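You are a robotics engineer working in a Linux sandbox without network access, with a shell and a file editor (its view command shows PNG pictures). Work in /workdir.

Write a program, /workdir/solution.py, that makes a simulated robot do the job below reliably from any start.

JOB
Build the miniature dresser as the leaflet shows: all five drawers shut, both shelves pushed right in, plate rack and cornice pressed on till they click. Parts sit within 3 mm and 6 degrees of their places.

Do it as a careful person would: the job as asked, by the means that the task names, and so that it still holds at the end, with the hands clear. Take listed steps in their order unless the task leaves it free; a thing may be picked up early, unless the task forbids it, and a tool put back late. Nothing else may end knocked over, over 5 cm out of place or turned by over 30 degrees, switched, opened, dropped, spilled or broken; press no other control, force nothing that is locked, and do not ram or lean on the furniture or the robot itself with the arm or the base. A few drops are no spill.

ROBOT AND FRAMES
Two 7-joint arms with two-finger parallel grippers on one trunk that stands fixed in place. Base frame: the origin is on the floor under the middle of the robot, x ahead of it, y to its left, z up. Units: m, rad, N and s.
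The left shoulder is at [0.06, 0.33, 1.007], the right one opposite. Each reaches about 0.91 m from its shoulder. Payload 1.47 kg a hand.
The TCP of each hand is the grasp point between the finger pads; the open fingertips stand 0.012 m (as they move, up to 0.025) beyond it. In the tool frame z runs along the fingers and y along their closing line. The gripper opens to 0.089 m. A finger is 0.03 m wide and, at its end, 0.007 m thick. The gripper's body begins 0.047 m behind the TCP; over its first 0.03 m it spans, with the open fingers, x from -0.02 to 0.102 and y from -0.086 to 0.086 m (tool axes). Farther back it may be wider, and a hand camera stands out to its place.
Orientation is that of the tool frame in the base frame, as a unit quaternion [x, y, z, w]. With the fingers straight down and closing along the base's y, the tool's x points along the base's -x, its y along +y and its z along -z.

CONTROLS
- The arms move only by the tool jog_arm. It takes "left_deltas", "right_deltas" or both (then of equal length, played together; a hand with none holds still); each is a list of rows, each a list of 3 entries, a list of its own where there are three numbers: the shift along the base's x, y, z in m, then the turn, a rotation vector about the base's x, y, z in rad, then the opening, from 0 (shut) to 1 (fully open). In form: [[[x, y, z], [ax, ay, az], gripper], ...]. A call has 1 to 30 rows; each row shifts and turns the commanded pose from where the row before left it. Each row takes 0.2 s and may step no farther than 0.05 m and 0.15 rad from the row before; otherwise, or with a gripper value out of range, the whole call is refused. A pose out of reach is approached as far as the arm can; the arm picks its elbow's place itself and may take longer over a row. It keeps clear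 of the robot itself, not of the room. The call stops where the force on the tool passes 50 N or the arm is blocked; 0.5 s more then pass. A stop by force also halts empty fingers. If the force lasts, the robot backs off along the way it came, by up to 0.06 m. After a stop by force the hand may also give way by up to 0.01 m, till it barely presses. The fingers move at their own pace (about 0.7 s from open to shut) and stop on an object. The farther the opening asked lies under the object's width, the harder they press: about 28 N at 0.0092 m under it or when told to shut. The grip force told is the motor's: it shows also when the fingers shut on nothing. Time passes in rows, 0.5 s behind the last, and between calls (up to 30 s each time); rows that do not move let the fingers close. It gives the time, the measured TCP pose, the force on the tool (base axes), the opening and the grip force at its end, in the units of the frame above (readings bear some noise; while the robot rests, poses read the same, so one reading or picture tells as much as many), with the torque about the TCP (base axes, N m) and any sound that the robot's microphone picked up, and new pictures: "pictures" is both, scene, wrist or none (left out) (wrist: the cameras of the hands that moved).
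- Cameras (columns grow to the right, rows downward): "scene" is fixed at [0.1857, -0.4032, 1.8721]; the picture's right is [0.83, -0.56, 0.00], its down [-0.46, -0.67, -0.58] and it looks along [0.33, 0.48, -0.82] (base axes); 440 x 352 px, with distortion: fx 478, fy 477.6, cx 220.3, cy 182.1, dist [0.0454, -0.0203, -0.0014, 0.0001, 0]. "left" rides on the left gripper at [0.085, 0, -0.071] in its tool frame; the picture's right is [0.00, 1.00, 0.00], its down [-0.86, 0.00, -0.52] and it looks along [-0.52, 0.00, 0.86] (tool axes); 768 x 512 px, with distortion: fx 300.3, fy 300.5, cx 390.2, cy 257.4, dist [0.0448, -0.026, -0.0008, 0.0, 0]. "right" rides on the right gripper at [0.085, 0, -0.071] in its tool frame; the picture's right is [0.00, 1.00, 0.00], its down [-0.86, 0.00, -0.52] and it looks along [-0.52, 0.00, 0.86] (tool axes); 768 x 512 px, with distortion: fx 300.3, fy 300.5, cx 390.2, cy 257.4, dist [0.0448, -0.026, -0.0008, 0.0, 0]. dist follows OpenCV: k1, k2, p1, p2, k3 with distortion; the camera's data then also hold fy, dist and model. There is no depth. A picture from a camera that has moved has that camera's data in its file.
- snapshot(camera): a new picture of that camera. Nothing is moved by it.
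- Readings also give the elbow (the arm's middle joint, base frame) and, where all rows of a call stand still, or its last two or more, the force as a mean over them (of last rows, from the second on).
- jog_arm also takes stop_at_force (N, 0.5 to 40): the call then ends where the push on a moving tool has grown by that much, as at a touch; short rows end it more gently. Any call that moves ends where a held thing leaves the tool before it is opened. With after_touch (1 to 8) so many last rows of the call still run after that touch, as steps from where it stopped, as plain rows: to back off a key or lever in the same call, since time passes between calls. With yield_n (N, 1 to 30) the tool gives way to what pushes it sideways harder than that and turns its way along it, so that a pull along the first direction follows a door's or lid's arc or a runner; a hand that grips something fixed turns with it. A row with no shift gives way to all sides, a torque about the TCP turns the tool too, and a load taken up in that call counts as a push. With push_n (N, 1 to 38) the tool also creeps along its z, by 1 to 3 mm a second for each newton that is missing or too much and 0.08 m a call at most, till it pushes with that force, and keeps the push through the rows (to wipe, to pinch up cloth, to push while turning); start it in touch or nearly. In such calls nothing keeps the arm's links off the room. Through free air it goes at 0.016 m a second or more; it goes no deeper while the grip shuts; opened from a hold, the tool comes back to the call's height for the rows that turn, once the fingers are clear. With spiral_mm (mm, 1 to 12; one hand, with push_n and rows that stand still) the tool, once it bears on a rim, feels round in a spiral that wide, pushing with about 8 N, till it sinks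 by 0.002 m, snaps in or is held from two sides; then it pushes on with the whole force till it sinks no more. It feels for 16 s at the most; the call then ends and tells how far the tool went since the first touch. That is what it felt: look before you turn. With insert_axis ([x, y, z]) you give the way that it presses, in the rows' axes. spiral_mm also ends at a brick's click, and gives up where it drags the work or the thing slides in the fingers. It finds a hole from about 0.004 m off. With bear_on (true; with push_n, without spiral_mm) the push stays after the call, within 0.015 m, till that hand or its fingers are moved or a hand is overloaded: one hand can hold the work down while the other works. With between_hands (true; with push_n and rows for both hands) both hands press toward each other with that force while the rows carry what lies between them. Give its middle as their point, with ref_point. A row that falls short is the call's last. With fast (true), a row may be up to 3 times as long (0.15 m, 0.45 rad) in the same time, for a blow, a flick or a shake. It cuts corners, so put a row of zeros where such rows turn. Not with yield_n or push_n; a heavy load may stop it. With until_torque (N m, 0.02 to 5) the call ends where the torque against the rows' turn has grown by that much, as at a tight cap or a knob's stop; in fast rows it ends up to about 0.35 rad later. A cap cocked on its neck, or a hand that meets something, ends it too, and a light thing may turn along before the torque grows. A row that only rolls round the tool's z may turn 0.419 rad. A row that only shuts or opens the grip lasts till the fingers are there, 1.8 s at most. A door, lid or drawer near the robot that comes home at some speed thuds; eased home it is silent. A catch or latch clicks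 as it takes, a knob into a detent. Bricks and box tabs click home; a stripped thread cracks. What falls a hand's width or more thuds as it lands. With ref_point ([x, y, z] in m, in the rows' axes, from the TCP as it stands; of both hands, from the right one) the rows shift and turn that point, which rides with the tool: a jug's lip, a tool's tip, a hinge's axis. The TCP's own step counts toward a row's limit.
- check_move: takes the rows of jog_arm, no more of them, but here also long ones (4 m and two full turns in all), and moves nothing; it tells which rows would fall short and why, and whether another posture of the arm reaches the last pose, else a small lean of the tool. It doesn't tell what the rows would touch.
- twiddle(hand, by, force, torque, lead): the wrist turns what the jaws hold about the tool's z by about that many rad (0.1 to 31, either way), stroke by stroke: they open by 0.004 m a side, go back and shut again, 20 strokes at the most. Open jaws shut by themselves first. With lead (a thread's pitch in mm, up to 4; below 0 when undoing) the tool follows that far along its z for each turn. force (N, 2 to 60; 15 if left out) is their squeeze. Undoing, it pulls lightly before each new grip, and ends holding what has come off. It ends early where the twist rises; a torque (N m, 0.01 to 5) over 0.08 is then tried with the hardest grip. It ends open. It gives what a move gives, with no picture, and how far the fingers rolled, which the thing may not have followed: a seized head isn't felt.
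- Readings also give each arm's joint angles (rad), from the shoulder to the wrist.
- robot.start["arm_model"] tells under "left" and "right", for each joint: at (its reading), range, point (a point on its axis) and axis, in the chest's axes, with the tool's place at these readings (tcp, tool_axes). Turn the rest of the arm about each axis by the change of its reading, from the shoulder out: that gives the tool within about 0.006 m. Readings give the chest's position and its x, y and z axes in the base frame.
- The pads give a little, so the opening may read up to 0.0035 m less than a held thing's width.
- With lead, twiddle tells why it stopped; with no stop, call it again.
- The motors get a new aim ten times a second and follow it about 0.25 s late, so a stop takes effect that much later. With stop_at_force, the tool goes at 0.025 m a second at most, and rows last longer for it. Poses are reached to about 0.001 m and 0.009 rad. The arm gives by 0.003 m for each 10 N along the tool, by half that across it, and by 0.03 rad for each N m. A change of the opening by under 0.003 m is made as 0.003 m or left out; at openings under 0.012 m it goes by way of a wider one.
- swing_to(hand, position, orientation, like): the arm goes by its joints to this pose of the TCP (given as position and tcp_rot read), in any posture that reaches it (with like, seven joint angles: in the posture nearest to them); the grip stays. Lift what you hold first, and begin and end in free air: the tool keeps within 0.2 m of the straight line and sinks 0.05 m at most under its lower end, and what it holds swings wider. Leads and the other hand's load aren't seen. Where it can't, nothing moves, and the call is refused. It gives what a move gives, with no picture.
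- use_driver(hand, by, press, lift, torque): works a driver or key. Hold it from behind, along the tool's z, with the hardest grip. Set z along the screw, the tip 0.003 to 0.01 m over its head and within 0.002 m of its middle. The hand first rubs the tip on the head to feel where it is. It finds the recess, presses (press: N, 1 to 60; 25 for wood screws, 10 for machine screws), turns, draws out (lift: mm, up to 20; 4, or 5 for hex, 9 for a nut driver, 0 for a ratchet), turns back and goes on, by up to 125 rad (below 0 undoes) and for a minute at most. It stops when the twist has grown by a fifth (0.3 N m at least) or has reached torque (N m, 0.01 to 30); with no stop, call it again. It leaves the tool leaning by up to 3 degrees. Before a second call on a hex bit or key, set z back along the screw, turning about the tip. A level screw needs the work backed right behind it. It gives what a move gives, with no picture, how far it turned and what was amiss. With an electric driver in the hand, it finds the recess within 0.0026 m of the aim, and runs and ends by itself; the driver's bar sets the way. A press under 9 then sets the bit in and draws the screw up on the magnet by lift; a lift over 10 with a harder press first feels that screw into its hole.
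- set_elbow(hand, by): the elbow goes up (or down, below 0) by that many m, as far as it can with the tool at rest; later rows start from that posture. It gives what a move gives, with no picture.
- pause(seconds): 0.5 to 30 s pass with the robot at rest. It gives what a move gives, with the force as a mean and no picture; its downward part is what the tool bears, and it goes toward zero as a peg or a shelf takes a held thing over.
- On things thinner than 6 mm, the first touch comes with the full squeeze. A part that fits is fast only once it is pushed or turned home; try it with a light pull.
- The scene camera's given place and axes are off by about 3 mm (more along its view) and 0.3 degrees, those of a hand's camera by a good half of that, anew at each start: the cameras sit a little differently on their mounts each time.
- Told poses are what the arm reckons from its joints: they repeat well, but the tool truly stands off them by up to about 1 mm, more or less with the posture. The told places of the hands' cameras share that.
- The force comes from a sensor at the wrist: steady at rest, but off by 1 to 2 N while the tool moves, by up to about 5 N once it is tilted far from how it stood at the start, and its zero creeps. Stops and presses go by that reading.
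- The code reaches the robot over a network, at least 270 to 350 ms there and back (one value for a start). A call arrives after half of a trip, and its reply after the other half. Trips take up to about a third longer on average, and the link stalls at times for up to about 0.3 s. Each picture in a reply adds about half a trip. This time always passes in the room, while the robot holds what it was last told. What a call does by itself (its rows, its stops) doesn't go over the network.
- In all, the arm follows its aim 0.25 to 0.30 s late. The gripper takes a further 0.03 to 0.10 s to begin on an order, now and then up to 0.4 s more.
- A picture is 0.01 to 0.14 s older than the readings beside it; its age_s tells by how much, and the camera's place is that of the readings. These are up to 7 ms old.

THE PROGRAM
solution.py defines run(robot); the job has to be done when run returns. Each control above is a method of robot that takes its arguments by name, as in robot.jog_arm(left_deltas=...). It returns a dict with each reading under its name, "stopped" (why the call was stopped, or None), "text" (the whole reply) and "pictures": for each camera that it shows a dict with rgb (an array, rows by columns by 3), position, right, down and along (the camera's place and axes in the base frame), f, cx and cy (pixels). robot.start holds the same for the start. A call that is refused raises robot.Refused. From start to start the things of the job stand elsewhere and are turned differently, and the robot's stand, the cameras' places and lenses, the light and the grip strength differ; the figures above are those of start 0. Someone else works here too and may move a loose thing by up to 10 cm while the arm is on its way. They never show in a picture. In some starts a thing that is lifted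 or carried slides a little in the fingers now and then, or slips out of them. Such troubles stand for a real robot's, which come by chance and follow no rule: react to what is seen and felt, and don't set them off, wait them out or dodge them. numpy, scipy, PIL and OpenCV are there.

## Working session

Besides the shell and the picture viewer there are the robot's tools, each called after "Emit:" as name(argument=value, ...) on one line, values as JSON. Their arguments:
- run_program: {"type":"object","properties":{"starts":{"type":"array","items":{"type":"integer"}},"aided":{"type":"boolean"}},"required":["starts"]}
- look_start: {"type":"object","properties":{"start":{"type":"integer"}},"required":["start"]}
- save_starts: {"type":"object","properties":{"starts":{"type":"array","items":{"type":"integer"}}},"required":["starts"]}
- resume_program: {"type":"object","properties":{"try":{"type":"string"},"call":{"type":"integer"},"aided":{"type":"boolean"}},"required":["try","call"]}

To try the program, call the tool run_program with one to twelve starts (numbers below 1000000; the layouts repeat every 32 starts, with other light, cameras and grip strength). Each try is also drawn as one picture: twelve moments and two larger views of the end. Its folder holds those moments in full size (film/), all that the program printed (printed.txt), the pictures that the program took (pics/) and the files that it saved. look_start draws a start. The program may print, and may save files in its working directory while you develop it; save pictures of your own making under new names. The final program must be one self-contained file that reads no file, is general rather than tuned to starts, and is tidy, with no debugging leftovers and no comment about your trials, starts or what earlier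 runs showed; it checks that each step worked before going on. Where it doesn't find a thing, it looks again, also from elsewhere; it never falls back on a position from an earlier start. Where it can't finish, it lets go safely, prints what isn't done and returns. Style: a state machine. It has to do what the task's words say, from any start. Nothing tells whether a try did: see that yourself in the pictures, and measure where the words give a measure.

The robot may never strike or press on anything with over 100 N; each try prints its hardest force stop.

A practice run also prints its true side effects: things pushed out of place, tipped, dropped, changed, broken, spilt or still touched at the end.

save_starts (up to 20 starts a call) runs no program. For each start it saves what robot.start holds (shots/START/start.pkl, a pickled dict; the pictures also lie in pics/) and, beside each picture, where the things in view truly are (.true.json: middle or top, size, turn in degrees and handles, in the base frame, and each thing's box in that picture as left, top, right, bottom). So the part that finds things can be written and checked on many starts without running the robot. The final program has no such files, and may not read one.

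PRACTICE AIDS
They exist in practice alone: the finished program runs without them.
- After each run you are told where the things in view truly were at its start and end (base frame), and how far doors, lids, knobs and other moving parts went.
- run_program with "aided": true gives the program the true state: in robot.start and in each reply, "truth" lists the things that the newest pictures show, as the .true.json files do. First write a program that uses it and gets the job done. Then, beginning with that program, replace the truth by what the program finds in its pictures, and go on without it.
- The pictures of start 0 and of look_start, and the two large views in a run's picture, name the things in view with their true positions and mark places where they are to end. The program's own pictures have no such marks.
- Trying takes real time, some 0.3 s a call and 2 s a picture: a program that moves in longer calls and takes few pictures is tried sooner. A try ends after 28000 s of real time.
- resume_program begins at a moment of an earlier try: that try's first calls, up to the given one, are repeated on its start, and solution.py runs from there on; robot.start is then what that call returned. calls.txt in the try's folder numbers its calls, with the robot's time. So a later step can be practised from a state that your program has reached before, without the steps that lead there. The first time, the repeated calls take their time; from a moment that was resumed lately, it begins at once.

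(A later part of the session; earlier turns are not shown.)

```bash
cd /workdir; cat src/10_math.py src/20_shape.py src/25_blocks.py src/40_arm.py src/45_hand.py src/48_parts.py
```

```text
import collections
import copy
import enum
import functools
import itertools
from types import SimpleNamespace

import cv2
import numpy as np
from scipy.sparse.csgraph import dijkstra
from scipy.spatial import ConvexHull, cKDTree
from scipy.spatial.transform import Rotation

MM = 0.001
DEG = np.pi / 180
EX, EY, EZ = np.eye(3)


# ---------------------------------------------------------------- poses (4 x 4)

def unit(v):
    v = np.asarray(v, float)
    return v / np.linalg.norm(v)


def pose(p=(0, 0, 0), R=None):
    T = np.eye(4)
    T[:3, 3] = p
    if R is not None:
        T[:3, :3] = R
    return T


def shift(x=0.0, y=0.0, z=0.0):
    return pose((x, y, z))


def turn(vector):
    return pose(R=cv2.Rodrigues(np.asarray(vector, float))[0])


def inv(T):
    return pose(-T[:3, :3].T @ T[:3, 3], T[:3, :3].T)


def apply(T, points):
    return np.asarray(points) @ T[:3, :3].T + T[:3, 3]


def rotvec(R):
    return Rotation.from_matrix(R[:3, :3]).as_rotvec()


def upright(x, y, z, yaw):
    return shift(x, y, z) @ turn(EZ * yaw)


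def heading(v):
    return np.arctan2(v[1], v[0])


def level(angle):
    return np.array([np.cos(angle), np.sin(angle), 0.0])


def wrap(angle):
    return (angle + np.pi) % (2 * np.pi) - np.pi


def axes(z, y):
    """The rotation with this z axis whose y axis is nearest to the given one."""
    z = unit(z)
    y = unit(np.asarray(y, float) - z * np.dot(y, z))
    return np.column_stack([np.cross(y, z), y, z])


def moved(T, by):
    return pose(by) @ T


def turned_about(T, point, vector):
    return pose(point) @ turn(vector) @ pose(-np.asarray(point)) @ T


def gap(A, B):
    """The distance and the angle between two poses."""
    return np.linalg.norm(A[:3, 3] - B[:3, 3]), np.linalg.norm(rotvec(A[:3, :3] @ B[:3, :3].T))


def near(A, B, mm, degrees):
    distance, angle = gap(A, B)
    return distance < mm * MM and angle < degrees * DEG


def blend(A, B, s):
    R = turn(rotvec(B[:3, :3] @ A[:3, :3].T) * s)[:3, :3] @ A[:3, :3]
    return pose(A[:3, 3] + s * (B[:3, 3] - A[:3, 3]), R)


def nudge(T, step):
    """T shifted and turned in its own axes by the six numbers of step."""
    return T @ pose(step[:3], turn(step[3:])[:3, :3])


def offset(A, B):
    """The step with which nudge takes A to B."""
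    D = inv(A) @ B
    return np.concatenate([D[:3, 3], rotvec(D)])


def placed(poses, points):
    """The points at each of the poses."""
    return points @ poses[:, :3, :3].transpose(0, 2, 1) + poses[:, None, :3, 3]


# ---------------------------------------------------------------- shapes

def box(x0, x1, y0, y1, z0, z1):
    return np.array(list(itertools.product((x0, x1), (y0, y1), (z0, z1))), float)


def hull(*point_sets):
    return np.vstack(point_sets)


def mirrored(points):
    return points * (-1, 1, 1)


def facets(points):
    """The planes of a convex solid and its edges, as pairs of point numbers."""
    planes = []
    for plane in ConvexHull(points).equations:
        if not any(np.allclose(plane, other, atol=1e-7) for other in planes):
            planes.append(plane)
    planes = np.array(planes)
    on = np.abs(points @ planes[:, :3].T + planes[:, 3]) < 1e-7
    corners = np.flatnonzero(on.sum(1) >= 3)
    return planes, [(a, b) for a, b in itertools.combinations(corners, 2)
                    if (on[a] & on[b]).sum() >= 2 and np.abs(points[a] - points[b]).max() > 1e-7]


class Shape:
    """A union of coloured convex solids (given in mm), with points along the edges that show."""

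    def __init__(self, solids, spacing=2.0):
        self.solids = [points * MM for points, _ in solids]
        self.colours = [colour for _, colour in solids]
        found = [facets(points) for points in self.solids]
        self.planes = np.zeros((len(found), 10, 4))
        self.planes[..., 3] = -1
        rows = []
        for k, (planes, edges) in enumerate(found):
            self.planes[k, :len(planes)] = planes
            for a, b in edges:
                A, B = self.solids[k][a], self.solids[k][b]
                count = max(1, round(np.linalg.norm(B - A) / (spacing * MM)))
                for s in (np.arange(count) + 0.5) / count:
                    rows.append([*(A + s * (B - A)), *unit(B - A)])
        rows = np.array(rows)
        keep = self.true_edges(rows[:, :3], rows[:, 3:])
        self.points, self.dirs = rows[keep, :3], rows[keep, 3:]
        self.measure()

    def measure(self):
        corners = np.vstack(self.solids)
        self.low, self.high = corners.min(0), corners.max(0)
        self.centre, self.half = (self.low + self.high) / 2, (self.high - self.low) / 2

    def joined(self, other, by):
        """This shape together with another one that is shifted by a vector."""
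        both, planes = copy.copy(self), other.planes.copy()
        planes[..., 3] -= planes[..., :3] @ by
        both.solids, both.colours = self.solids + [solid + by for solid in other.solids], self.colours + other.colours
        both.points, both.dirs = np.vstack([self.points, other.points + by]), np.vstack([self.dirs, other.dirs])
        both.planes = np.vstack([self.planes, planes])
        both.measure()
        return both

    def corners(self, margin=0.0):
        return box(*np.column_stack([self.low - margin, self.high + margin]).ravel())

    def depth_inside(self, points):
        """How deep each point lies in each solid; below zero outside."""
        return -(points @ self.planes[..., :3].reshape(-1, 3).T + self.planes[..., 3].ravel()).reshape(
            len(points), *self.planes.shape[:2]).max(2)

    def true_edges(self, points, dirs):
        """Keeps outer corners and changes of colour; drops seams and buried edges."""
        u = np.cross(dirs, unit((0.31, 0.57, 0.76)))
        u /= np.linalg.norm(u, axis=1, keepdims=True)
        v = np.cross(dirs, u)
        numbers = np.unique(self.colours, return_inverse=True)[1] + 1
        ring = np.zeros((len(points), 36), int)
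        for i, a in enumerate(np.arange(36) * 10 * DEG):
            inside = self.depth_inside(points + 0.05 * MM * (np.cos(a) * u + np.sin(a) * v)) > -1e-9
            ring[:, i] = np.where(inside.any(1), numbers[inside.argmax(1)], 0)
        empty = ring == 0
        rim = np.where(~empty & (np.roll(empty, 1, 1) | np.roll(empty, -1, 1)), ring, 0)
        two_colours = rim.max(1) != np.where(rim > 0, rim, 99).min(1)
        keep = (empty.sum(1) > 19) | (two_colours & (empty.sum(1) > 4))
        for i, j in sorted(cKDTree(points).query_pairs(0.9 * MM)):
            same_line = np.linalg.norm(np.cross(points[i] - points[j], dirs[i])) < 1e-6
            if keep[i] and same_line and abs(dirs[i] @ dirs[j]) > 0.999:
                keep[j] = False
        return keep

    def spans(self, origins, rays, shrink=0.0):
        """Where rays enter and leave each solid, in units of their length."""
        normals = self.planes[..., :3].reshape(-1, 3).T
        shape = (len(rays), *self.planes.shape[:2])
        speed = (rays @ normals).reshape(shape)
        height = (np.atleast_2d(origins) @ normals + self.planes[..., 3].ravel() + shrink).reshape(-1, *shape[1:])
        speed = np.where(np.abs(speed) < 1e-12, 1e-12, speed)
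        t = -height / speed
        return np.where(speed < 0, t, -np.inf).max(2), np.where(speed > 0, t, np.inf).min(2)

    def hides(self, eye, points, shrink=0.04 * MM):
        """Which points this shape hides from the eye, all in the shape's own frame."""
        enter, leave = self.spans(eye, points - eye, shrink)
        return ((enter < leave) & (enter < 1) & (leave > 0)).any(1)

    def first_hit(self, eye, rays):
        """The number of the solid that each ray meets first (-1 for none), and how far along."""
        enter, leave = self.spans(eye, rays)
        enter = np.where((enter < leave) & (enter > 0), enter, np.inf)
        return np.where(np.isfinite(enter.min(1)), enter.argmin(1), -1), enter.min(1)


class Blocks:
    """Boxes with rounded edges, for telling what would be touched and what is hidden."""

    def __init__(self, rows=()):
        """Each row holds a pose, the three half sizes and the rounding."""
        self.rows = list(rows)
        self.poses = np.reshape([row[0] for row in self.rows], (-1, 4, 4))
        self.halves = np.reshape([row[1] for row in self.rows], (-1, 3))
        self.rounds = np.array([row[2] for row in self.rows], float)

    @staticmethod
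    def of(*limits):
        """From the limits x0, x1, y0, y1, z0, z1 of each box, in mm."""
        pairs = np.reshape(limits, (-1, 3, 2)) * MM
        return Blocks((pose(pair.mean(1)), np.ptp(pair, axis=1) / 2, 0.0) for pair in pairs)

    @staticmethod
    def rod(a, b, radius):
        frame = pose((a + b) / 2, axes(b - a, (0.31, 0.57, 0.76)))
        return Blocks([(frame, (0, 0, np.linalg.norm(b - a) / 2), radius)])

    def __add__(self, other):
        return Blocks(self.rows + other.rows)

    def at(self, T, grown=0.0):
        return Blocks((T @ frame, half, rounding + grown) for frame, half, rounding in self.rows)

    def local(self, points, which=slice(None)):
        poses = self.poses[which]
        turned = points.astype(np.float32) @ poses[:, :3, :3].transpose(1, 2, 0).reshape(3, -1).astype(np.float32)
        origins = np.einsum("bi,bij->jb", poses[:, :3, 3], poses[:, :3, :3]).astype(np.float32)
        return turned.reshape(len(points), 3, len(poses)) - origins

    def distance(self, points, which=slice(None)):
        """From each point to each box; below zero inside."""
        out = np.abs(self.local(points, which)) - self.halves[which].T.astype(np.float32)
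        deepest = np.minimum(np.maximum(np.maximum(out[:, 0], out[:, 1]), out[:, 2]), 0)
        out = np.maximum(out, 0) ** 2
        return np.sqrt(out[:, 0] + out[:, 1] + out[:, 2]) + deepest - self.rounds[which]

    def clearance(self, centres, radii, enough=0.05):
        """For each row of balls, the least gap to any box."""
        gaps = np.full(len(centres), enough)
        for start in range(0, len(centres) if self.rows else 0, 24):
            some = centres[start:start + 24]
            middle = some.mean(1)
            extent = (np.linalg.norm(some - middle[:, None], axis=2) + radii).max(1)
            near = (self.distance(middle) < extent[:, None] + enough).any(0)
            if near.any():
                found = self.distance(some.reshape(-1, 3), near).min(1).reshape(some.shape[:2]) - radii
                gaps[start:start + 24] = np.minimum(enough, found.min(1))
        return gaps

    def hides(self, eye, points):
        if not self.rows:
            return np.zeros(len(points), bool)
        start = self.local(eye[None])
        ray = self.local(points) - start
        ray[np.abs(ray) < 1e-9] = 1e-9
        size = (self.halves.T + self.rounds).astype(np.float32)
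        one, two = (-size - start) / ray, (size - start) / ray
        enter, leave = np.minimum(one, two).max(1), np.maximum(one, two).min(1)
        return ((enter < leave) & (enter < 1) & (enter > 0)).any(1)

    def balls(self, least=3 * MM, most=22 * MM):
        """Centres and radii of balls that fill the boxes."""
        centres, radii = [], []
        for frame, half, rounding in self.rows:
            radius = np.clip(min(half), least, most)
            lines = [np.linspace(-1, 1, int(np.ceil(1.3 * (h - radius) / radius)) + 1) * (h - radius) if h > radius
                     else [0.0] for h in half]
            centres.extend(apply(frame, list(itertools.product(*lines))))
            radii.extend([1.1 * radius + rounding] * (len(centres) - len(radii)))
        return np.array(centres), np.array(radii)


# ---------------------------------------------------------------- arm kinematics

def spin(axis, angles):
    """Rotations about the y (1) or z (2) axis, one for each angle."""
    c, s = np.cos(angles), np.sin(angles)
    R = np.zeros(np.shape(angles) + (3, 3))
    i, j = (axis + 1) % 3, (axis + 2) % 3
    R[..., axis, axis], R[..., i, i], R[..., j, j], R[..., j, i], R[..., i, j] = 1, c, c, s, -s
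    return R


class Arm:
    """Forward and inverse kinematics. Straightened, the joints turn about z, y, z, y, z, y, z."""

    AXES = (2, 1, 2, 1, 2, 1, 2)

    def __init__(self, model, chest):
        T, points, self.sign = np.eye(4), [], np.ones(7)
        for i, (axis, point, at) in enumerate(zip(model["axis"], model["point"], model["at"])):
            points.append(apply(T, point))
            self.sign[i] = np.sign((T[:3, :3] @ axis)[self.AXES[i]])
            T = T @ turned_about(np.eye(4), point, -at * unit(axis))
        tool = T @ pose(model["tcp"], np.transpose(model["tool_axes"]))
        self.shoulder = np.asarray(chest) + points[0]
        self.upper, self.fore, self.hand = ((b - a) * (1, 0, 1) for a, b in (
            (points[0], points[3]), (points[3], points[5]), (points[5], tool[:3, 3])))
        self.tool_axes = np.round(tool[:3, :3])
        self.low, self.high = np.transpose(model["range"])

    def frames(self, q):
        """For rows of joint angles: each link's axes, the elbow, the wrist and the tool's pose."""
        q = np.atleast_2d(q) * self.sign
        R = [spin(2, q[:, 0])]
        for i in range(1, 7):
            R.append(R[-1] @ spin(self.AXES[i], q[:, i]))
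        elbow = self.shoulder + R[2] @ self.upper
        wrist = elbow + R[3] @ self.fore
        tool = np.tile(np.eye(4), (len(q), 1, 1))
        tool[:, :3, :3], tool[:, :3, 3] = R[6] @ self.tool_axes, wrist + R[5] @ self.hand
        return R, elbow, wrist, tool

    def tool(self, q):
        return self.frames(q)[3][0]

    def slack(self, q):
        """How far the nearest joint is from its end; a straight elbow counts as an end."""
        q = np.atleast_2d(q)
        return np.minimum(np.minimum(q - self.low, self.high - q).min(1), q[:, 3] - 0.42)

    def postures(self, T, step=2 * DEG):
        """All the ways to reach a tool pose, sampled along the last joint."""
        q7 = np.arange(self.low[6], self.high[6], step)
        R6 = T[:3, :3] @ self.tool_axes.T @ spin(2, -q7)
        reach = T[:3, 3] - R6 @ self.hand - self.shoulder
        length = np.linalg.norm(reach, axis=1)
        a, b = np.linalg.norm(self.upper), np.linalg.norm(self.fore)
        bend = (length ** 2 - a * a - b * b) / (2 * a * b)
        q4 = np.arccos(np.clip(bend, -1, 1)) + np.arctan2(*self.upper[::2]) - np.arctan2(*self.fore[::2])
        reach4 = spin(1, -q4) @ self.upper + self.fore
        reach6 = np.einsum("nji,nj->ni", R6, reach)
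        lean = reach4[:, 2] / np.hypot(reach6[:, 0], reach6[:, 2])
        ok = (np.abs(bend) < 1) & (np.abs(lean) < 1)
        q4, q7, R6, reach4, reach6, lean = (v[ok] for v in (q4, q7, R6, reach4, reach6, lean))
        found = []
        for side in (1, -1):
            q6 = np.arctan2(-reach6[:, 0], reach6[:, 2]) + side * np.arccos(lean)
            reach5 = np.einsum("nij,nj->ni", spin(1, q6), reach6)
            q5 = np.arctan2(0, reach4[:, 0]) - np.arctan2(reach5[:, 1], reach5[:, 0])
            R3 = R6 @ spin(1, -q6) @ spin(2, -q5) @ spin(1, -q4)
< truncated lines 375-386 >
... pivots = [self.shoulder] * 3 + [elbow, wrist, wrist, tip]
        about = np.stack([R[i][:, :, self.AXES[i]] * self.sign[i] for i in range(7)], 1)
        levers = np.stack([tip - p for p in pivots], 1)
        return np.concatenate([np.cross(about, levers), about], 2).transpose(0, 2, 1), tool

    def follow(self, q, poses):
        """The joint angles on the way through tool poses, from each row of q, moving least.

        Also tells for each row whether all the poses are reached.
        """
        q = np.atleast_2d(q).copy()
        track, ok = [], np.ones(len(q), bool)
        for T in poses:
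            for _ in range(3):
                J, tool = self.jacobian(q)
                D = T[:3, :3] @ tool[:, :3, :3].transpose(0, 2, 1)
                error = np.hstack([T[:3, 3] - tool[:, :3, 3], (D[:, (2, 0, 1), (1, 2, 0)] - D[:, (1, 2, 0), (2, 0, 1)]) / 2])
                Jt = J.transpose(0, 2, 1)
                q += np.clip((Jt @ np.linalg.solve(J @ Jt + 1e-4 * np.eye(6), error[..., None]))[..., 0], -0.3, 0.3)
            ok &= np.abs(error).max(1) < 2 * MM
            track.append(q.copy())
        return np.stack(track, 1), ok


# ---------------------------------------------------------------- the hand

OPEN = 0.0888
MOUNT = pose((0.085, 0, -0.071), axes((-0.517, 0, 0.856), (-0.856, 0, -0.517)))


def tip(width):
    """How far the fingertips stand beyond the TCP at this opening."""
    return np.sqrt(0.055 ** 2 - (width / 2 - 0.009) ** 2) - 0.0307


@functools.lru_cache(None)
def hand_blocks(width_mm):
    """The finger blades, and the rest of the hand, in the tool's frame."""
    y, z = width_mm / 2, tip(width_mm * MM) / MM
    blade = Blocks.of((-16, 16, y, y + 7, z - 39, z), (-10, 10, y + 5, y + 14, z - 39, z - 9))
    links = Blocks.of((-18, 18, y, y + 22, z - 56, z - 37), (-16, 16, y + 5, y + 33, z - 72, z - 54),
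                      (-13, 13, 30, 52 + 0.78 * y, -88, z - 68))
    body = Blocks.of((-28, 28, -48, 48, -85, -49), (-38, 38, -50, 50, -155, -80), (-57, -33, -17, 17, -120, -85),
                     (70, 110, -22, 22, -102, -64), (35, 80, -15, 15, -135, -95))
    other = turn(EZ * np.pi)
    wrist = Blocks.rod(-0.17 * EZ, -0.26 * EZ, 0.042)
    return blade + blade.at(other), links + links.at(other) + body + wrist


def hand_shape(width):
    return sum(hand_blocks(round(width / MM)), Blocks())


@functools.lru_cache(None)
def hand_balls(width_mm):
    blades, rest = hand_blocks(width_mm)
    bulk = Blocks(rest.rows[:-1]).at(np.eye(4), 3 * MM)
    wrist = np.outer(np.linspace(-0.17, -0.27, 4), EZ), np.full(4, 0.05)
    return tuple(np.concatenate(part) for part in zip(blades.balls(), bulk.balls(), wrist))


def finger_outline(width):
    """The edges of both fingers that stand out in the hand's own camera."""
    y = width / MM / 2
    ends = np.array([((-14.3, y, 6), (-14.3, y, -23)), ((-12, y, 10.25), (11, y, 10.25)),
                     ((14.5, y + 3.2, 11), (14.5, y + 6, 11)), ((16, y + 7.1, 7), (16, y + 7.1, -1))]) * MM
    lines = list(zip([*ends, *ends * (1, -1, 1)], (20, 16, 6, 10) * 2))
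    return SimpleNamespace(points=np.vstack([np.linspace(a, b, n) for (a, b), n in lines]),
                           dirs=np.vstack([[unit(b - a)] * n for (a, b), n in lines]),
                           hides=lambda eye, points: np.zeros(len(points), bool))


# ---------------------------------------------------------------- the parts (mm; x across, front toward -y, z up)

class Kind:
    """A kind of part: its looks, its bulk, the ways in which it can lie and where it can be pinched.

    A pinch is the axis along which the fingers close, the box (mm) that they close on, and a cost.
    Turned end for end about its middle (mm), a part looks nearly the same.
    """

    def __init__(self, name, solids, blocks, pinches=(), middle=(0, 0, 0), spacing=2.0):
        self.name, self.shape, self.blocks, self.pinches = name, Shape(solids, spacing), blocks, list(pinches)
        self.middle, self.bulk = np.array(middle) * MM, Blocks([(pose(self.shape.centre), self.shape.half, 0.0)])
        volumes = [ConvexHull(solid).volume for solid in self.shape.solids]
        self.weight_point = np.average([solid.min(0) + solid.max(0) for solid in self.shape.solids], 0, volumes) / 2

    def joined(self, other, seat):
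        """This kind with a part of another kind fixed to it."""
        both = copy.copy(self)
        both.shape, both.blocks = self.shape.joined(other.shape, seat[:3, 3]), self.blocks + other.blocks.at(seat)
        both.bulk = self.bulk + other.bulk.at(seat)
        for cached in ("corners", "balls", "grips", "rests"):
            vars(both).pop(cached, None)
        return both

    def corners(self):
        points = np.vstack(self.shape.solids)
        return points[ConvexHull(points).vertices]

    def balls(self):
        return self.blocks.balls(4 * MM, 12 * MM)

    def grips(self):
        return [grip for axis, limits, cost in self.pinches for grip in grips_on(self, axis, np.reshape(limits, (3, 2)) * MM, cost)]

    def laid(self, down):
        """Its pose on the plane z = 0 with this side down and its middle over the origin."""
        T = pose(R=axes(-np.asarray(down, float), EY if abs(down[1]) < 0.7 else EZ).T)
        middle = apply(T, self.shape.centre)
        return moved(T, (-middle[0], -middle[1], -apply(T, self.corners)[:, 2].min()))

    def rests(self):
        """The poses in which it stays lying, the upright one first."""
        found = [self.laid(-EZ)]
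        for plane in facets(self.corners)[0]:
            T = self.laid(plane[:3])
            points, weight = apply(T, self.corners), apply(T, self.weight_point)
            foot = ConvexHull(points[points[:, 2] < 0.3 * MM, :2]).equations
            steady = -(foot[:, :2] @ weight[:2] + foot[:, 2]).max() > 0.14 * weight[2]
            if steady and all(plane[:3] @ other[2, :3] > -0.99 for other in found):
                found.append(T)
        return found


def grips_on(kind, axis, limits, cost):
    """The tool poses, in a part's frame, in which the pads get enough of a pinch and the hand clears the part.

    Grips with the same slant differ only in where they take hold.
    """
    closing, (u, v) = np.eye(3)[axis], [i for i in range(3) if i != axis]
    sizes, middle = np.ptp(limits, axis=1), limits.mean(1)
    width, most = sizes[axis], min(sizes[u], 0.028) * min(sizes[v], 0.028)
    spots = np.tile(middle, (24 * 24, 1))
    spots[:, [u, v]] += (np.array(list(itertools.product(np.arange(24), repeat=2))) - 11.5) / 24 * sizes[[u, v]]
    grips = []
    for angle in np.arange(24) * 15 * DEG:
        R = axes(np.cos(angle) * np.eye(3)[u] + np.sin(angle) * np.eye(3)[v], closing)
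        local = (spots - middle) @ R
        span = np.abs(local[:, 0]).max() + 8 * MM
        for side in np.linspace(-span, span, 2 * int(np.ceil(span / min(0.012, span / 5))) + 1):
            under = np.abs(local[:, 0] - side) < 0.014
            for depth in local[under, 2].min() + np.array([6, 9, 12, 16, 21, 27]) * MM if under.any() else ():
                held = under & (local[:, 2] < depth - 1 * MM) & (local[:, 2] > depth - 0.037)
                share = min(1, held.mean() * sizes[u] * sizes[v] / most)
                if share > 0.18:
                    lever = np.linalg.norm((spots[held].mean(0) - kind.weight_point)[[u, v]])
                    for flip in (0, np.pi):
                        T = pose(middle + R @ (side, 0, depth - tip(width)), R) @ turn(EZ * flip)
                        grips.append(SimpleNamespace(T=T, width=width, slant=(axis, round(width / MM), angle, flip),
                                                     cost=cost + 2.5 * (1 - share) ** 2 + 20 * lever))
    poses = np.array([grip.T for grip in grips])
    centres, radii = (np.concatenate(pair) for pair in zip(*(hand_balls(round(width / MM + more)) for more in (4, 10))))
    free = np.min([kind.blocks.clearance(placed(poses @ shift(z=-back), centres), radii, 0.004) for back in (0, 0.02)], 0)
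    return [grip for grip, room in zip(grips, free) if room > 1.2 * MM]


def both_sides(*solids):
    return [*solids, *((mirrored(points), colour) for points, colour in solids)]


def make_base():
    green, top = "green", "yellow"
    solids = [(box(-58.8, 58.8, -25.5, 25.5, 64.2, 70), top), (box(-60.1, 60.1, -22.5, 20.5, 11, 14), green),
              (box(-60.1, 60.1, -22.5, 20.5, 41, 44), green), (box(-60.1, 60.1, -22.5, 20.5, 61, 64.2), green),
              (box(-1.5, 1.5, -22.5, 20.5, 14, 41), green), (box(-60.1, 60.1, 20.5, 23.5, 11, 64.2), green),
              (box(-60.1, 60.1, -20.7, -17.7, 4, 11), green)]
    solids += both_sides((box(58.8, 63.3, -25.5, 0.2, 64.2, 70), top), (box(58.8, 63.3, 18.7, 25.5, 64.2, 70), top),
                         (box(63.3, 68.1, -25.5, 25.5, 64.2, 70), top), (box(60.1, 64, -22.5, 23.5, 0, 64.2), green),
                         (box(19, 22, -22.5, 20.5, 44, 61), green))
    return Kind("base", solids, Blocks.of((-64, 64, -22.5, 23.5, 0, 64), (-68, 68, -25.5, 25.5, 64, 70)),
                [(1, (-35, 35, -25.5, 25.5, 64, 70), 0), (2, (-50, 50, -17, 23, 11, 70), 2)], (0, 0, 35))


def make_drawer(name, w, h):
    def ring(radius, y):
        return [(radius * np.cos(a), y, h / 2 + radius * np.sin(a)) for a in np.arange(4) * np.pi / 2 + np.pi / 4]
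    solids = [(box(-w, w, 0, 3.2, 0, h), "beige"), (box(3.1 - w, w - 3.1, 3.2, 39.3, 0, 2.5), "beige"),
              (hull(box(-w, w, 39.3, 39.3, 0, h), box(1.3 - w, w - 1.3, 42.4, 42.4, 1.2, h - 1.3)), "beige"),
              *both_sides((box(w - 3.1, w, 3.2, 39.3, 0, h), "beige")), (hull(ring(2.9, -2.8), ring(2.9, -6.2)), "brown")]
    blocks = Blocks.of((-w, w, 0, 3.2, 0, h), (-w, w, 39.3, 42.4, 0, h), (-w, 3.1 - w, 0, 42.4, 0, h),
                       (w - 3.1, w, 0, 42.4, 0, h), (-w, w, 0, 42.4, 0, 2.5), (-2.5, 2.5, -6.3, 0, h / 2 - 2.5, h / 2 + 2.5))
    pinches = [(0, (-w, w, 0, 39, 0, h), 0), (1, (-w, w, 0, 42.4, 1, h - 1), 0.5), (2, (-w, w, 0, 39, 0, h), 1)]
    return Kind(name, solids, blocks, pinches, (0, 21.2, h / 2), 1.5)


def make_rack():
    def runner(z0, z1, flare0, flare1):
        return hull(box(58, 61, -14, -14, z0 + flare0, z1 - flare1), box(58, 61, -11.6, 11, z0, z1)), "green"
    solids = [(box(-61, 61, 11, 14, 0, 96), "white"), (box(-58, 58, -14, -11, 87, 96), "green")]
    solids += both_sides((box(61, 64, -14, 14, 0, 96), "green"), runner(0, 30.1, 0, 1.1), runner(33.8, 58.1, 1.1, 1.1),
                         runner(61.8, 96, 1.1, 0), (hull(box(59, 63, -9, 9, -4, 0), box(60.2, 61.8, -7.8, 7.8, -6, -6)), "green"))
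    blocks = Blocks.of((-64, -58, -14, 14, 0, 96), (58, 64, -14, 14, 0, 96), (-61, 61, 11, 14, 0, 96),
                       (-58, 58, -14, -11, 87, 96), (-63, -59, -9, 9, -6, 0), (59, 63, -9, 9, -6, 0))
    pinches = [(1, (-50, 50, -14, 14, 87, 96), 0), (1, (-50, 50, 11, 14, 0, 96), 0.5),
               (1, (-64, -58, -14, 14, 10, 96), 1), (1, (58, 64, -14, 14, 10, 96), 1),
               (0, (-64, -58, -14, 11, 10, 80), 1), (0, (58, 64, -14, 11, 10, 80), 1)]
    return Kind("plate rack", solids, blocks, pinches, (0, 0, 48))


def make_shelf():
    solids = [(hull(box(-60.6, 60.6, 0, 22, 0, 3.1), box(-59.6, 59.6, 24.3, 24.3, 0, 3.1)), "yellow"),
              (box(-57, 57, 0, 3, 3.1, 11), "green")]
    return Kind("shelf", solids, Blocks.of((-60.6, 60.6, 0, 24.3, 0, 3.1), (-57, 57, 0, 3, 0, 11)),
                [(1, (-59, 59, 0, 24.3, 0, 3.1), 0), (2, (-57, 57, 0, 3, 0, 11), 0), (1, (-57, 57, 0, 3, 3.1, 11), 0)],
                (0, 12.15, 1.5), 1.5)


def make_cornice():
    solids = [(hull(box(-65, 65, -15, 14, 0, 0), box(-70, 70, -20, 14, 5, 13)), "green"),
              (hull(box(-57.7, 57.7, -10.7, 10.7, -4, 0), box(-56.5, 56.5, -9.5, 9.5, -6, -6)), "tan")]
    return Kind("cornice", solids, Blocks.of((-70, 70, -20, 14, 0, 13), (-57.7, 57.7, -10.7, 10.7, -6, 0)),
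                [(1, (-60, 60, -20, 14, 5, 13), 0), (2, (-56, 56, -9.5, 9.5, -6, 13), 0.5)], (0, -3, 9))


BASE, RACK, SHELF, CORNICE = make_base(), make_rack(), make_shelf(), make_cornice()
WIDE, SMALL = make_drawer("wide drawer", 28.85, 26.1), make_drawer("small drawer", 18.6, 16.15)
KIT = {BASE: 1, RACK: 1, CORNICE: 1, SHELF: 2, WIDE: 2, SMALL: 3}


class Slot:
    """A part's place on the base, and the way along which it goes there; further out than free (mm) it is loose."""

    def __init__(self, name, kind, place, way, free):
        self.name, self.kind, self.seat, self.way, self.free = name, kind, pose(np.array(place) * MM), way, free * MM
        self.pressed = way[2] < 0
        self.nose = kind.corners[kind.corners @ way > (kind.corners @ way).max() - 1 * MM]

    def out(self, distance):
        return moved(self.seat, -distance * self.way)


# In the order of the leaflet.
SLOTS = [Slot("left wide drawer", WIDE, (-30.75, -22.3, 14.4), EY, 42.4), Slot("right wide drawer", WIDE, (30.75, -22.3, 14.4), EY, 42.4),
         Slot("left small drawer", SMALL, (-41, -22.3, 44.4), EY, 42.4), Slot("middle small drawer", SMALL, (0, -22.3, 44.4), EY, 42.4),
         Slot("right small drawer", SMALL, (41, -22.3, 44.4), EY, 42.4), Slot("plate rack", RACK, (0, 9.5, 70), -EZ, 6),
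         Slot("lower shelf", SHELF, (0, -3.8, 100.4), EY, 25), Slot("upper shelf", SHELF, (0, -3.8, 128.4), EY, 25),
         Slot("cornice", CORNICE, (0, 9.5, 166), -EZ, 6)]

# The table with the holders that are screwed to it, from the front left corner of its top.
BENCH = Kind("table", [(box(0, 520, -1320, 0, -28, 0), "blue"), (box(96, 201, -688, -564, 0, 4.5), "tan"),
                       (box(236, 284, -705.5, -545.5, 0, 4.5), "tan"), (box(91, 316, -874.5, -758, 0, 4.5), "tan"),
                       (box(131, 268, -1091, -914, 0, 4.5), "tan")], Blocks.of((0, 520, -1320, 0, -100, 0)), spacing=8.0)
HOLDERS = Blocks.of((96, 201, -688, -564, 0, 4.5), (102, 194, -668, -660, 0, 13), (102, 194, -592, -584, 0, 13),
                    (236, 284, -705.5, -545.5, 0, 4.5), (246, 274, -692.5, -680.5, 0, 12), (246, 274, -570.5, -558.5, 0, 12),
                    (91, 316, -874.5, -758, 0, 4.5))
# The other kit, the walls, the window sill and the door's lever.
SURROUNDINGS = Blocks.of((102, 305, -860, -772, 0, 26), (131, 268, -1091, -914, 0, 30), (315, 470, -1095, -900, 0, 150),
                         (60, 330, -1320, -1110, 0, 130), (-1000, 600, 22, 200, -730, 1500), (535, 700, -1500, 100, -730, 1500),
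                         (490, 600, -1500, -100, 110, 200), (-190, -70, -30, 50, 255, 325))
LEAFLET = Kind("leaflet", [(apply(turn(-30 * DEG * EX), box(-210, 210, 0, 1, 3, 300)), "white")],
               Blocks.of((-211, 211, -1, 12, 0, 302)).at(turn(-30 * DEG * EX)) + Blocks.of((-211, 211, 10, 170, 0, 6)), spacing=6.0)
LEAFLET_NEAR = upright(0.305, -0.356, 0, -90 * DEG)
STAND = Blocks.of((-200, 170, -470, 470, 600, 745))
TABLE_TOP = 0.73
```

```bash
cd /workdir; cat src/60_rig.py src/65_plan.py src/70_work.py
```

```text
# ---------------------------------------------------------------- the robot

class Trouble(Exception):
    """A step didn't go as it should."""


class Hand:
    """One arm with its gripper and its camera, as last read. Aim is the pose that the tool was last told."""

    RADII = np.array([0.08, 0.1, 0.07, 0.07, 0.09, 0.065, 0.06, 0.06, 0.06, 0.075, 0.06])

    def __init__(self, name, start):
        self.name, self.arm = name, Arm(start["arm_model"][name], start["chest position"])
        self.asked, self.mount, self.tints = OPEN, MOUNT, []
        self.read(start)
        self.aim = self.T

    def read(self, reply):
        name = self.name
        if name + "_position" in reply:
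            self.T = pose(reply[name + "_position"], Rotation.from_quat(reply[name + "_tcp_rot"]).as_matrix())
            self.q, self.width = np.array(reply[name + "_joint angles"]), reply[name + "_gripper_width"]
            self.force = np.array(reply.get(name + "_mean force", reply[name + "_ft_force"]))

    def links(self, q):
        """For rows of joint angles: the centres of the balls that cover the arm, and the tool's poses."""
        arm = self.arm
        R, elbow, wrist, tool = arm.frames(q)
        shoulder = np.broadcast_to(arm.shoulder, elbow.shape)
        return np.stack([shoulder - 0.15 * EZ, shoulder, *(shoulder + R[2] @ (arm.upper * (0, 0, s)) for s in (0.4, 0.7)), elbow,
                         *(elbow + R[3] @ (arm.fore * (x, 0, s)) for x, s in ((0.8, 0.22), (1, 0.42), (1, 0.6), (1, 0.8))),
                         wrist, wrist + R[5] @ (arm.hand * (0.6, 0, 0))], 1), tool

    def blocks(self, q=None, width=None):
        """The arm and the hand as an obstacle, as they stand or in the given posture."""
        centres, tool = self.links(self.q if q is None else q)
        blades, rest = hand_blocks(round((self.width if width is None else width) / MM))
        return (blades + rest).at(self.T if q is None else tool[0]) + Blocks(
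            (pose(centre), (0, 0, 0), radius) for centre, radius in zip(centres[0], self.RADII))

    def screens(self):
        """What of the arm and the hand can hide things."""
        centres = self.links(self.q)[0][0]
        blades, rest = hand_blocks(round(self.width / MM))
        rods = [Blocks.rod(centres[a], centres[b], 0.05) for a, b in ((1, 4), (5, 9), (9, 10))]
        return sum(rods, (blades + rest).at(self.T, 0.8 * MM))


class Rig:
    """Talks to the robot and keeps its readings."""

    def __init__(self, robot):
        self.robot = robot
        self.left, self.right = self.hands = Hand("left", robot.start), Hand("right", robot.start)
        self.reply, self.clicks = robot.start, 0

    def other(self, hand):
        return self.right if hand is self.left else self.left

    def call(self, control, **arguments):
        try:
            self.reply = getattr(self.robot, control)(**arguments)
        except self.robot.Refused as refusal:
            raise Trouble(f"the robot refused a move ({refusal})") from None
        for hand in self.hands:
            hand.read(self.reply)
        self.clicks += "click" in self.reply["text"]
        return self.reply.get("stopped")

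    def rows(self, hand, rows, **options):
        """Plays rows of a shift and a turn. Tells why the robot stopped short, if it did."""
        for start in range(0, len(rows), 30):
            deltas = []
            for step, spin_by in rows[start:start + 30]:
                deltas.append([list(map(float, step)), list(map(float, spin_by)), min(1.0, float(hand.asked / OPEN))])
                hand.aim = moved(turned_about(hand.aim, hand.aim[:3, 3], spin_by), step)
            stopped = self.call("jog_arm", **{hand.name + "_deltas": deltas}, **options)
            hand.aim = blend(hand.aim, hand.T, 0.2) if near(hand.aim, hand.T, 1.5, 1) else hand.T
            if stopped:
                return stopped
        return None

    def stay(self, hand, count, **options):
        return self.rows(hand, [(np.zeros(3), np.zeros(3))] * count, **options)

    def jog(self, hand, poses, pace=0.015, **options):
        """Moves the tool straight from pose to pose, and lets it come to rest."""
        rows, last = [], hand.aim
        for T in poses:
            step, spin_by = T[:3, 3] - last[:3, 3], rotvec(T @ inv(last))
            count = int(np.ceil(max(np.linalg.norm(step) / pace, np.linalg.norm(spin_by) / min(0.13, 10 * pace), 1e-3)))
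            rows += [(step / count, spin_by / count)] * count
            last = T
        return self.rows(hand, rows + [(np.zeros(3), np.zeros(3))], **options)

    def grip(self, hand, width):
        hand.asked = min(OPEN, width)
        return self.stay(hand, 2)

    def swing(self, hand, q, T=None):
        T = hand.arm.tool(q) if T is None else T
        stopped = self.call("swing_to", hand=hand.name, position=T[:3, 3].tolist(),
                            orientation=Rotation.from_matrix(T[:3, :3]).as_quat().tolist(), like=q.tolist())
        hand.aim = T if near(T, hand.T, 1.5, 1) else hand.T
        return stopped

    def view_of(self, picture, hand=None):
        told = pose(picture["position"], Rotation.from_matrix(
            np.column_stack([picture["right"], picture["down"], picture["along"]])).as_matrix())
        tools = {each.name: each.T for each in self.hands}
        if hand:
            tools[hand.name] = hand.T = told @ inv(MOUNT)
        screens = self.left.screens() + self.right.screens()
        return View(picture, hand.T @ hand.mount if hand else told, tools, screens)

    def snap(self, hand):
        self.call("snapshot", camera=hand.name)
        return self.view_of(self.reply["pictures"][hand.name], hand)

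    def calibrate(self, hand, picture):
        """Finds where the camera truly sits from where it shows the fingers. Tells whether it did."""
        fingers, view = Thing(finger_outline(hand.width), np.eye(4)), View(picture, MOUNT)
        search(fingers, [view], spread(7, 0), count=3000)
        refine([fingers], [view], [spread(3, 0)], priors=[np.eye(4)])
        hand.mount = inv(fingers.T) @ MOUNT
        return support(fingers, [view]) > 0.6


# ---------------------------------------------------------------- postures and ways

JOINT_WEIGHTS = np.array([1.2, 1.5, 1.0, 1.0, 0.6, 0.6, 0.4])


def between(poses, step=0.02, angle=0.15):
    """The poses, with more put in on the straight ways between them."""
    found = [poses[0]]
    for A, B in zip(poses, poses[1:]):
        count = int(np.ceil(max(*np.divide(gap(A, B), (step, angle)), 1e-3)))
        found += [blend(A, B, (i + 1) / count) for i in range(count)]
    return np.array(found)


def joint_distance(a, b):
    return np.linalg.norm((a - b) * JOINT_WEIGHTS, axis=-1)


class Planner:
    """Finds postures and free ways for one hand, opened so far and with this load, among obstacles."""

    HAND = np.array([(0, 0, -0.02), (0, 0, -0.1), (0.09, 0, -0.085)]), np.array([0.05, 0.06, 0.035])

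    def __init__(self, hand, obstacles, width, load=None):
        self.hand, self.arm, self.obstacles, self.load = hand, hand.arm, obstacles, load
        self.centres, self.radii = hand_balls(round(width / MM))
        if load:
            self.centres = np.vstack([self.centres, apply(load.T, load.kind.balls[0])])
            self.radii = np.concatenate([self.radii, load.kind.balls[1]])

    def hand_gap(self, poses, enough=0.03):
        return self.obstacles.clearance(placed(np.asarray(poses), self.centres), self.radii, enough)

    def arm_gap(self, q):
        centres, tools = self.hand.links(q)
        radii = self.hand.RADII
        own = np.linalg.norm(placed(tools, self.HAND[0])[:, :, None] - centres[:, None, :9], axis=3) - radii[:9] - self.HAND[1][:, None]
        folded = np.linalg.norm(centres[:, 8:, None] - centres[:, None, :3], axis=3) - radii[:3] - radii[8:, None]
        return np.min([self.obstacles.clearance(centres[:, 2:], radii[2:]), own.min((1, 2)) + 0.005, folded.min((1, 2))], 0)

    def postures(self, poses, starts=None):
        """The postures at the first pose from which the tool can be led through the others.

        Gives each at the first pose and at the last, with a cost that grows near limits and obstacles.
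        """
        q = self.arm.postures(poses[0], 4 * DEG) if starts is None else np.atleast_2d(starts)
        q = q[self.arm.slack(q) > 0.06]
        q = q[self.arm_gap(q) > 0] if len(q) else q
        if not len(q):
            return q, q, np.zeros(0)
        track, ok = self.arm.follow(q, between(poses, 0.04, 0.25))
        flat = track.reshape(-1, 7)
        J = self.arm.jacobian(flat)[0] * np.array([3, 3, 3, 1, 1, 1])[:, None]
        slack, room, agility = (values.reshape(len(q), -1).min(1) for values in (
            self.arm.slack(flat), self.arm_gap(flat), np.linalg.svd(J, compute_uv=False)[:, -1]))
        ok &= (slack > 0.06) & (room > 0) & (agility > 0.04)
        cost = 7 * np.maximum(0, 0.4 - slack) + 40 * np.maximum(0, 0.04 - room) + 10 * np.maximum(0, 0.25 - agility)
        return q[ok], track[ok, -1], cost[ok]

    def best(self, poses, near=None):
        """The best way through tool poses, with its first and last posture and its cost; or None."""
        first, last, cost = self.postures(poses)
        if not len(cost):
            return None
        cost = cost + 0.6 * joint_distance(first, self.hand.q if near is None else near)
        return SimpleNamespace(hand=self.hand, tools=poses, first=first[cost.argmin()], last=last[cost.argmin()], cost=cost.min())

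    def follows(self, poses, strain=np.inf):
        """Whether the arm gets through the tool poses from the posture that it has."""
        return bool((self.postures(poses, self.hand.q)[2] < strain).any())

    def route(self, goal, allowed=None):
        """The postures to swing through to the goal, or None. Allowed may rule out some tool poses."""
        ends = np.array([self.hand.q, goal])
        hand_margin = np.minimum(0.02, self.hand_gap(self.arm.frames(ends)[3]) - 1 * MM)
        arm_margin = np.minimum(0.015, self.arm_gap(ends) - 2 * MM)

        def clear(q):
            tools = self.arm.frames(q)[3]
            away = np.maximum(0, joint_distance(q[:, None], ends) - 0.1)
            good = (self.arm.slack(q) > min(0.03, self.arm.slack(ends).min() - 0.01))
            good &= self.arm_gap(q) > np.minimum(0.015, (arm_margin + 0.03 * away).min(1))
            if allowed:
                good &= allowed(tools) | (away.min(1) == 0)
            if good.any():
                good[good] = self.hand_gap(tools[good]) > np.minimum(0.02, (hand_margin + 0.04 * away[good]).min(1))
            return good

        def free(a, b):
            line = np.linspace(a, b, int(joint_distance(a, b) / 0.025) + 3)
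            return clear(line[2::5]).all() and clear(line).all()

        random, nodes, known = np.random.default_rng(1), ends, {}
        for scatter in (0, 0.12, 0.25, 0.5, 0.8, 1.2):
            if scatter:
                along = np.clip(random.uniform(-0.15, 1.15, (250, 1)), 0, 1)
                more = ends[0] + along * (ends[1] - ends[0]) + random.normal(0, scatter, (250, 7)) / JOINT_WEIGHTS * 0.7
                nodes = np.vstack([nodes, more[clear(more)][:50]])
            cost = joint_distance(nodes[:, None], nodes) + 0.3
            for (a, b), is_free in known.items():
                cost[a, b] = cost[b, a] = cost[a, b] if is_free else 0
            for _ in range(120):
                before = dijkstra(cost, indices=1, return_predecessors=True)[1]
                if before[0] < 0:
                    break
                path = [0]
                while path[-1] != 1:
                    path.append(before[path[-1]])
                for a, b in zip(path, path[1:]):
                    if (a, b) not in known:
                        known[a, b] = known[b, a] = free(nodes[a], nodes[b])
                    if not known[a, b]:
                        cost[a, b] = cost[b, a] = 0
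                        break
                else:
                    return [q for a, b in zip(path, path[1:]) for q in self.swings(nodes[a], nodes[b])]
        return None

    def swings(self, a, b):
        """Splits a way so that in each swing the tool keeps near a straight line."""
        places = self.arm.frames(np.linspace(a, b, 13))[3][:, :3, 3]
        stray = np.linalg.norm(places - np.linspace(places[0], places[-1], 13), axis=1).max()
        if stray < 0.1 and places[:, 2].min() > places[(0, -1), 2].min() - 0.025:
            return [b]
        return self.swings(a, (a + b) / 2) + self.swings((a + b) / 2, b)


# ---------------------------------------------------------------- moving about

class Part(Thing):
    """A part as it is believed to lie. Facing sums up the votes against its being the other way round."""

    def __init__(self, kind, T):
        super().__init__(kind.shape, T)
        self.kind = self.plain = kind
        self.facing, self.looks, self.pinched, self.failed = 0.0, 0, 0.0, []
        self.twin = turned_about(np.eye(4), kind.middle, np.eye(3)[np.abs(T[2, :3]).argmax()] * np.pi)


class Mover:
    """Knows where things are and moves the hands among them."""

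    def __init__(self, robot):
        self.rig = Rig(robot)
        self.hands = self.rig.hands
        self.parts, self.parking, self.gone = [], {}, []
        self.bench = self.leaflet = None
        self.fixtures = self.room = self.unknown = Blocks()

    def furnish(self, bench, leaflet):
        self.bench, self.leaflet = Part(BENCH, bench), Part(LEAFLET, leaflet)
        self.fixtures = (HOLDERS + SURROUNDINGS).at(bench) + LEAFLET.blocks.at(leaflet, 3 * MM)
        self.room = STAND + BENCH.blocks.at(bench) + self.fixtures
        for hand, side in zip(self.hands, (1, -1)):
            if hand not in self.parking:
                planner = Planner(hand, self.room, OPEN)
                spots = [pose((0.36, y * side, 1.12), axes(-EZ, level(yaw * DEG))) for y in (0.3, 0.25) for yaw in range(0, 360, 45)]
                self.parking[hand] = min(filter(None, (planner.best([T]) for T in spots)), key=lambda way: way.cost).first

    def holder(self, part):
        return next((hand for hand in self.hands if hand.name == part.hand), None)

    def load(self, hand):
        return next((part for part in self.parts if part.hand == hand.name), None)

    def where(self, part):
        return self.holder(part).T @ part.T if part.hand else part.T

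    def lose(self, part):
        """Forgets a part, but keeps in mind where to look for it first."""
        self.gone.append(apply(self.where(part), part.shape.centre))
        self.parts.remove(part)

    def blocks_of(self, skip=()):
        return sum((part.kind.blocks.at(self.where(part)) for part in self.parts if part not in skip), Blocks())

    def planner(self, hand, width=None, skip=(), mate=None, loaded=True):
        """A planner for this hand. The other arm counts as the given blocks, else as parked unless it holds something."""
        other, load = self.rig.other(hand), self.load(hand)
        if mate is None:
            mate = other.blocks() if self.load(other) not in (None, *skip) else other.blocks(self.parking[other], OPEN)
        obstacles = self.room + self.unknown + self.blocks_of([load, *skip]) + mate
        return Planner(hand, obstacles, hand.width if width is None else width, load if loaded else None)

    def over_table(self, points, inset):
        spot = apply(inv(self.bench.T), points)
        return ((spot > BENCH.shape.low + inset) & (spot < BENCH.shape.high - inset))[..., :2].all(-1)

    def check(self, hand, stopped=None):
        """Raises a trouble if the hand has lost its load or was stopped."""
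        load = self.load(hand)
        if load and hand.width < max(0.35 * load.pinched, load.pinched - 12 * MM):
            self.lose(load)
            raise Trouble(f"the {load.kind.name} has slipped out of the {hand.name} hand")
        if stopped:
            raise Trouble(f"the {hand.name} arm was stopped ({stopped[:100]})")

    def jog(self, hand, poses, pace=0.015, **options):
        self.check(hand, self.rig.jog(hand, poses, pace, **options))

    def touch(self, hand, T, force, pace=0.002):
        """Moves slowly toward a pose until the force has grown by so much. Tells whether it has."""
        stopped = self.rig.jog(hand, [T], pace, stop_at_force=force)
        self.check(hand)
        return bool(stopped)

    def make_way(self, hand, way):
        """Parks the other arm if it is empty and too near a way of this one."""
        mate = self.rig.other(hand)
        beside = Planner(hand, mate.blocks(), hand.width, self.load(hand))
        ahead = np.linspace(way.first, way.last, 4)
        if min(beside.arm_gap(ahead).min() + 0.01, beside.hand_gap(hand.arm.frames(ahead)[3]).min()) < 0.015:
            self.park(mate)

    def park(self, hand):
        if not self.load(hand) and joint_distance(hand.q, self.parking[hand]) > 0.3:
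            planner = self.planner(hand, mate=self.rig.other(hand).blocks())
            self.swing_along(hand, planner.route(self.parking[hand]))

    def swing_along(self, hand, route, T=None):
        if route is None:
            raise Trouble(f"the {hand.name} arm has no free way")
        for q in route:
            self.check(hand, self.rig.swing(hand, q, T if q is route[-1] else None))

    def glide(self, hand, tools):
        """Takes the hand to the first of the tool poses in straight moves, as low as it can. Tells whether it did."""
        planner = self.planner(hand, mate=self.rig.other(hand).blocks())
        start, end = hand.T, tools[0]
        margin = min(0.012, planner.hand_gap([start, end]).min() - 1 * MM)
        other_way = turn(EZ * np.pi) if np.abs(rotvec(end @ inv(start))[2]) > 1.5 else None
        for rise, detour in itertools.product((0.0, 0.025, 0.05, 0.09, 0.14), (False, True)):
            if detour and other_way is None:
                continue
            top = max(start[2, 3], end[2, 3]) + rise
            A, B = (moved(T, EZ * (top - T[2, 3])) for T in (start, end))
            half = blend(A, B, 0.5)
            path = [A, pose(half[:3, 3], (other_way @ half)[:3, :3]) if detour else half, B, end]
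            if planner.hand_gap(between([start, *path], 0.008, 0.06)).min() > margin and planner.follows([start, *path, *tools], 1.5):
                self.jog(hand, path, 0.025)
                return planner.follows([hand.T, *tools])
        return False

    def travel(self, hand, way):
        """Brings the hand to where a way begins. What it holds stays low and over the table if it can."""
        mate, load = self.rig.other(hand), self.load(hand)
        self.make_way(hand, way)
        if (load or joint_distance(hand.q, way.first) < 0.35) and self.glide(hand, way.tools):
            return

        def kept_safe(tools):
            spot = placed(tools, apply(load.T, [load.shape.centre]))[:, 0]
            return self.over_table(spot, 0.03) & (spot[:, 2] < TABLE_TOP + 0.3)
        route = self.planner(hand, mate=mate.blocks()).route(way.first, load and kept_safe)
        if route is None:
            self.park(mate)
            planner = self.planner(hand, mate=mate.blocks())
            route = (load and planner.route(way.first, kept_safe)) or planner.route(way.first)
        self.swing_along(hand, route, way.tools[0])

    def vantage(self, hand, points, sights, skip, mate=None, screens=Blocks()):
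        """The best way to a look at the points, or None. A sight is a heading, a downward slope, a distance and a cost."""
        planner, middle = self.planner(hand, OPEN, mate=mate), np.mean(points, 0)
        screens = screens + self.blocks_of(skip) + LEAFLET.blocks.at(self.leaflet.T)
        options = []
        for azimuth, slope, distance, cost in sights:
            ray = level(azimuth) * np.cos(slope) - EZ * np.sin(slope)
            eye = middle - ray * distance
            hidden = screens.hides(eye, points - 2 * MM * ray).mean()
            for roll in (0, 45, -45, 90, -90, 135, -135, 180):
                camera = pose(eye, axes(ray, level(azimuth) + EZ)) @ turn(EZ * roll * DEG) @ turn(-EX * 6 * DEG)
                options.append((cost + 8 * hidden + abs(roll) / 200, camera @ inv(hand.mount)))
        options.sort(key=lambda option: option[0])
        room = planner.hand_gap([T for _, T in options])
        best = None
        for cost, T in [option for option, free in zip(options, room) if free > 0.02][:80]:
            if best and cost + 0.6 > best.cost:
                break
            way = planner.best([T])
            if way and (not best or cost + 0.4 * way.cost < best.cost):
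                best, best.cost = way, cost + 0.4 * way.cost
        return best
```

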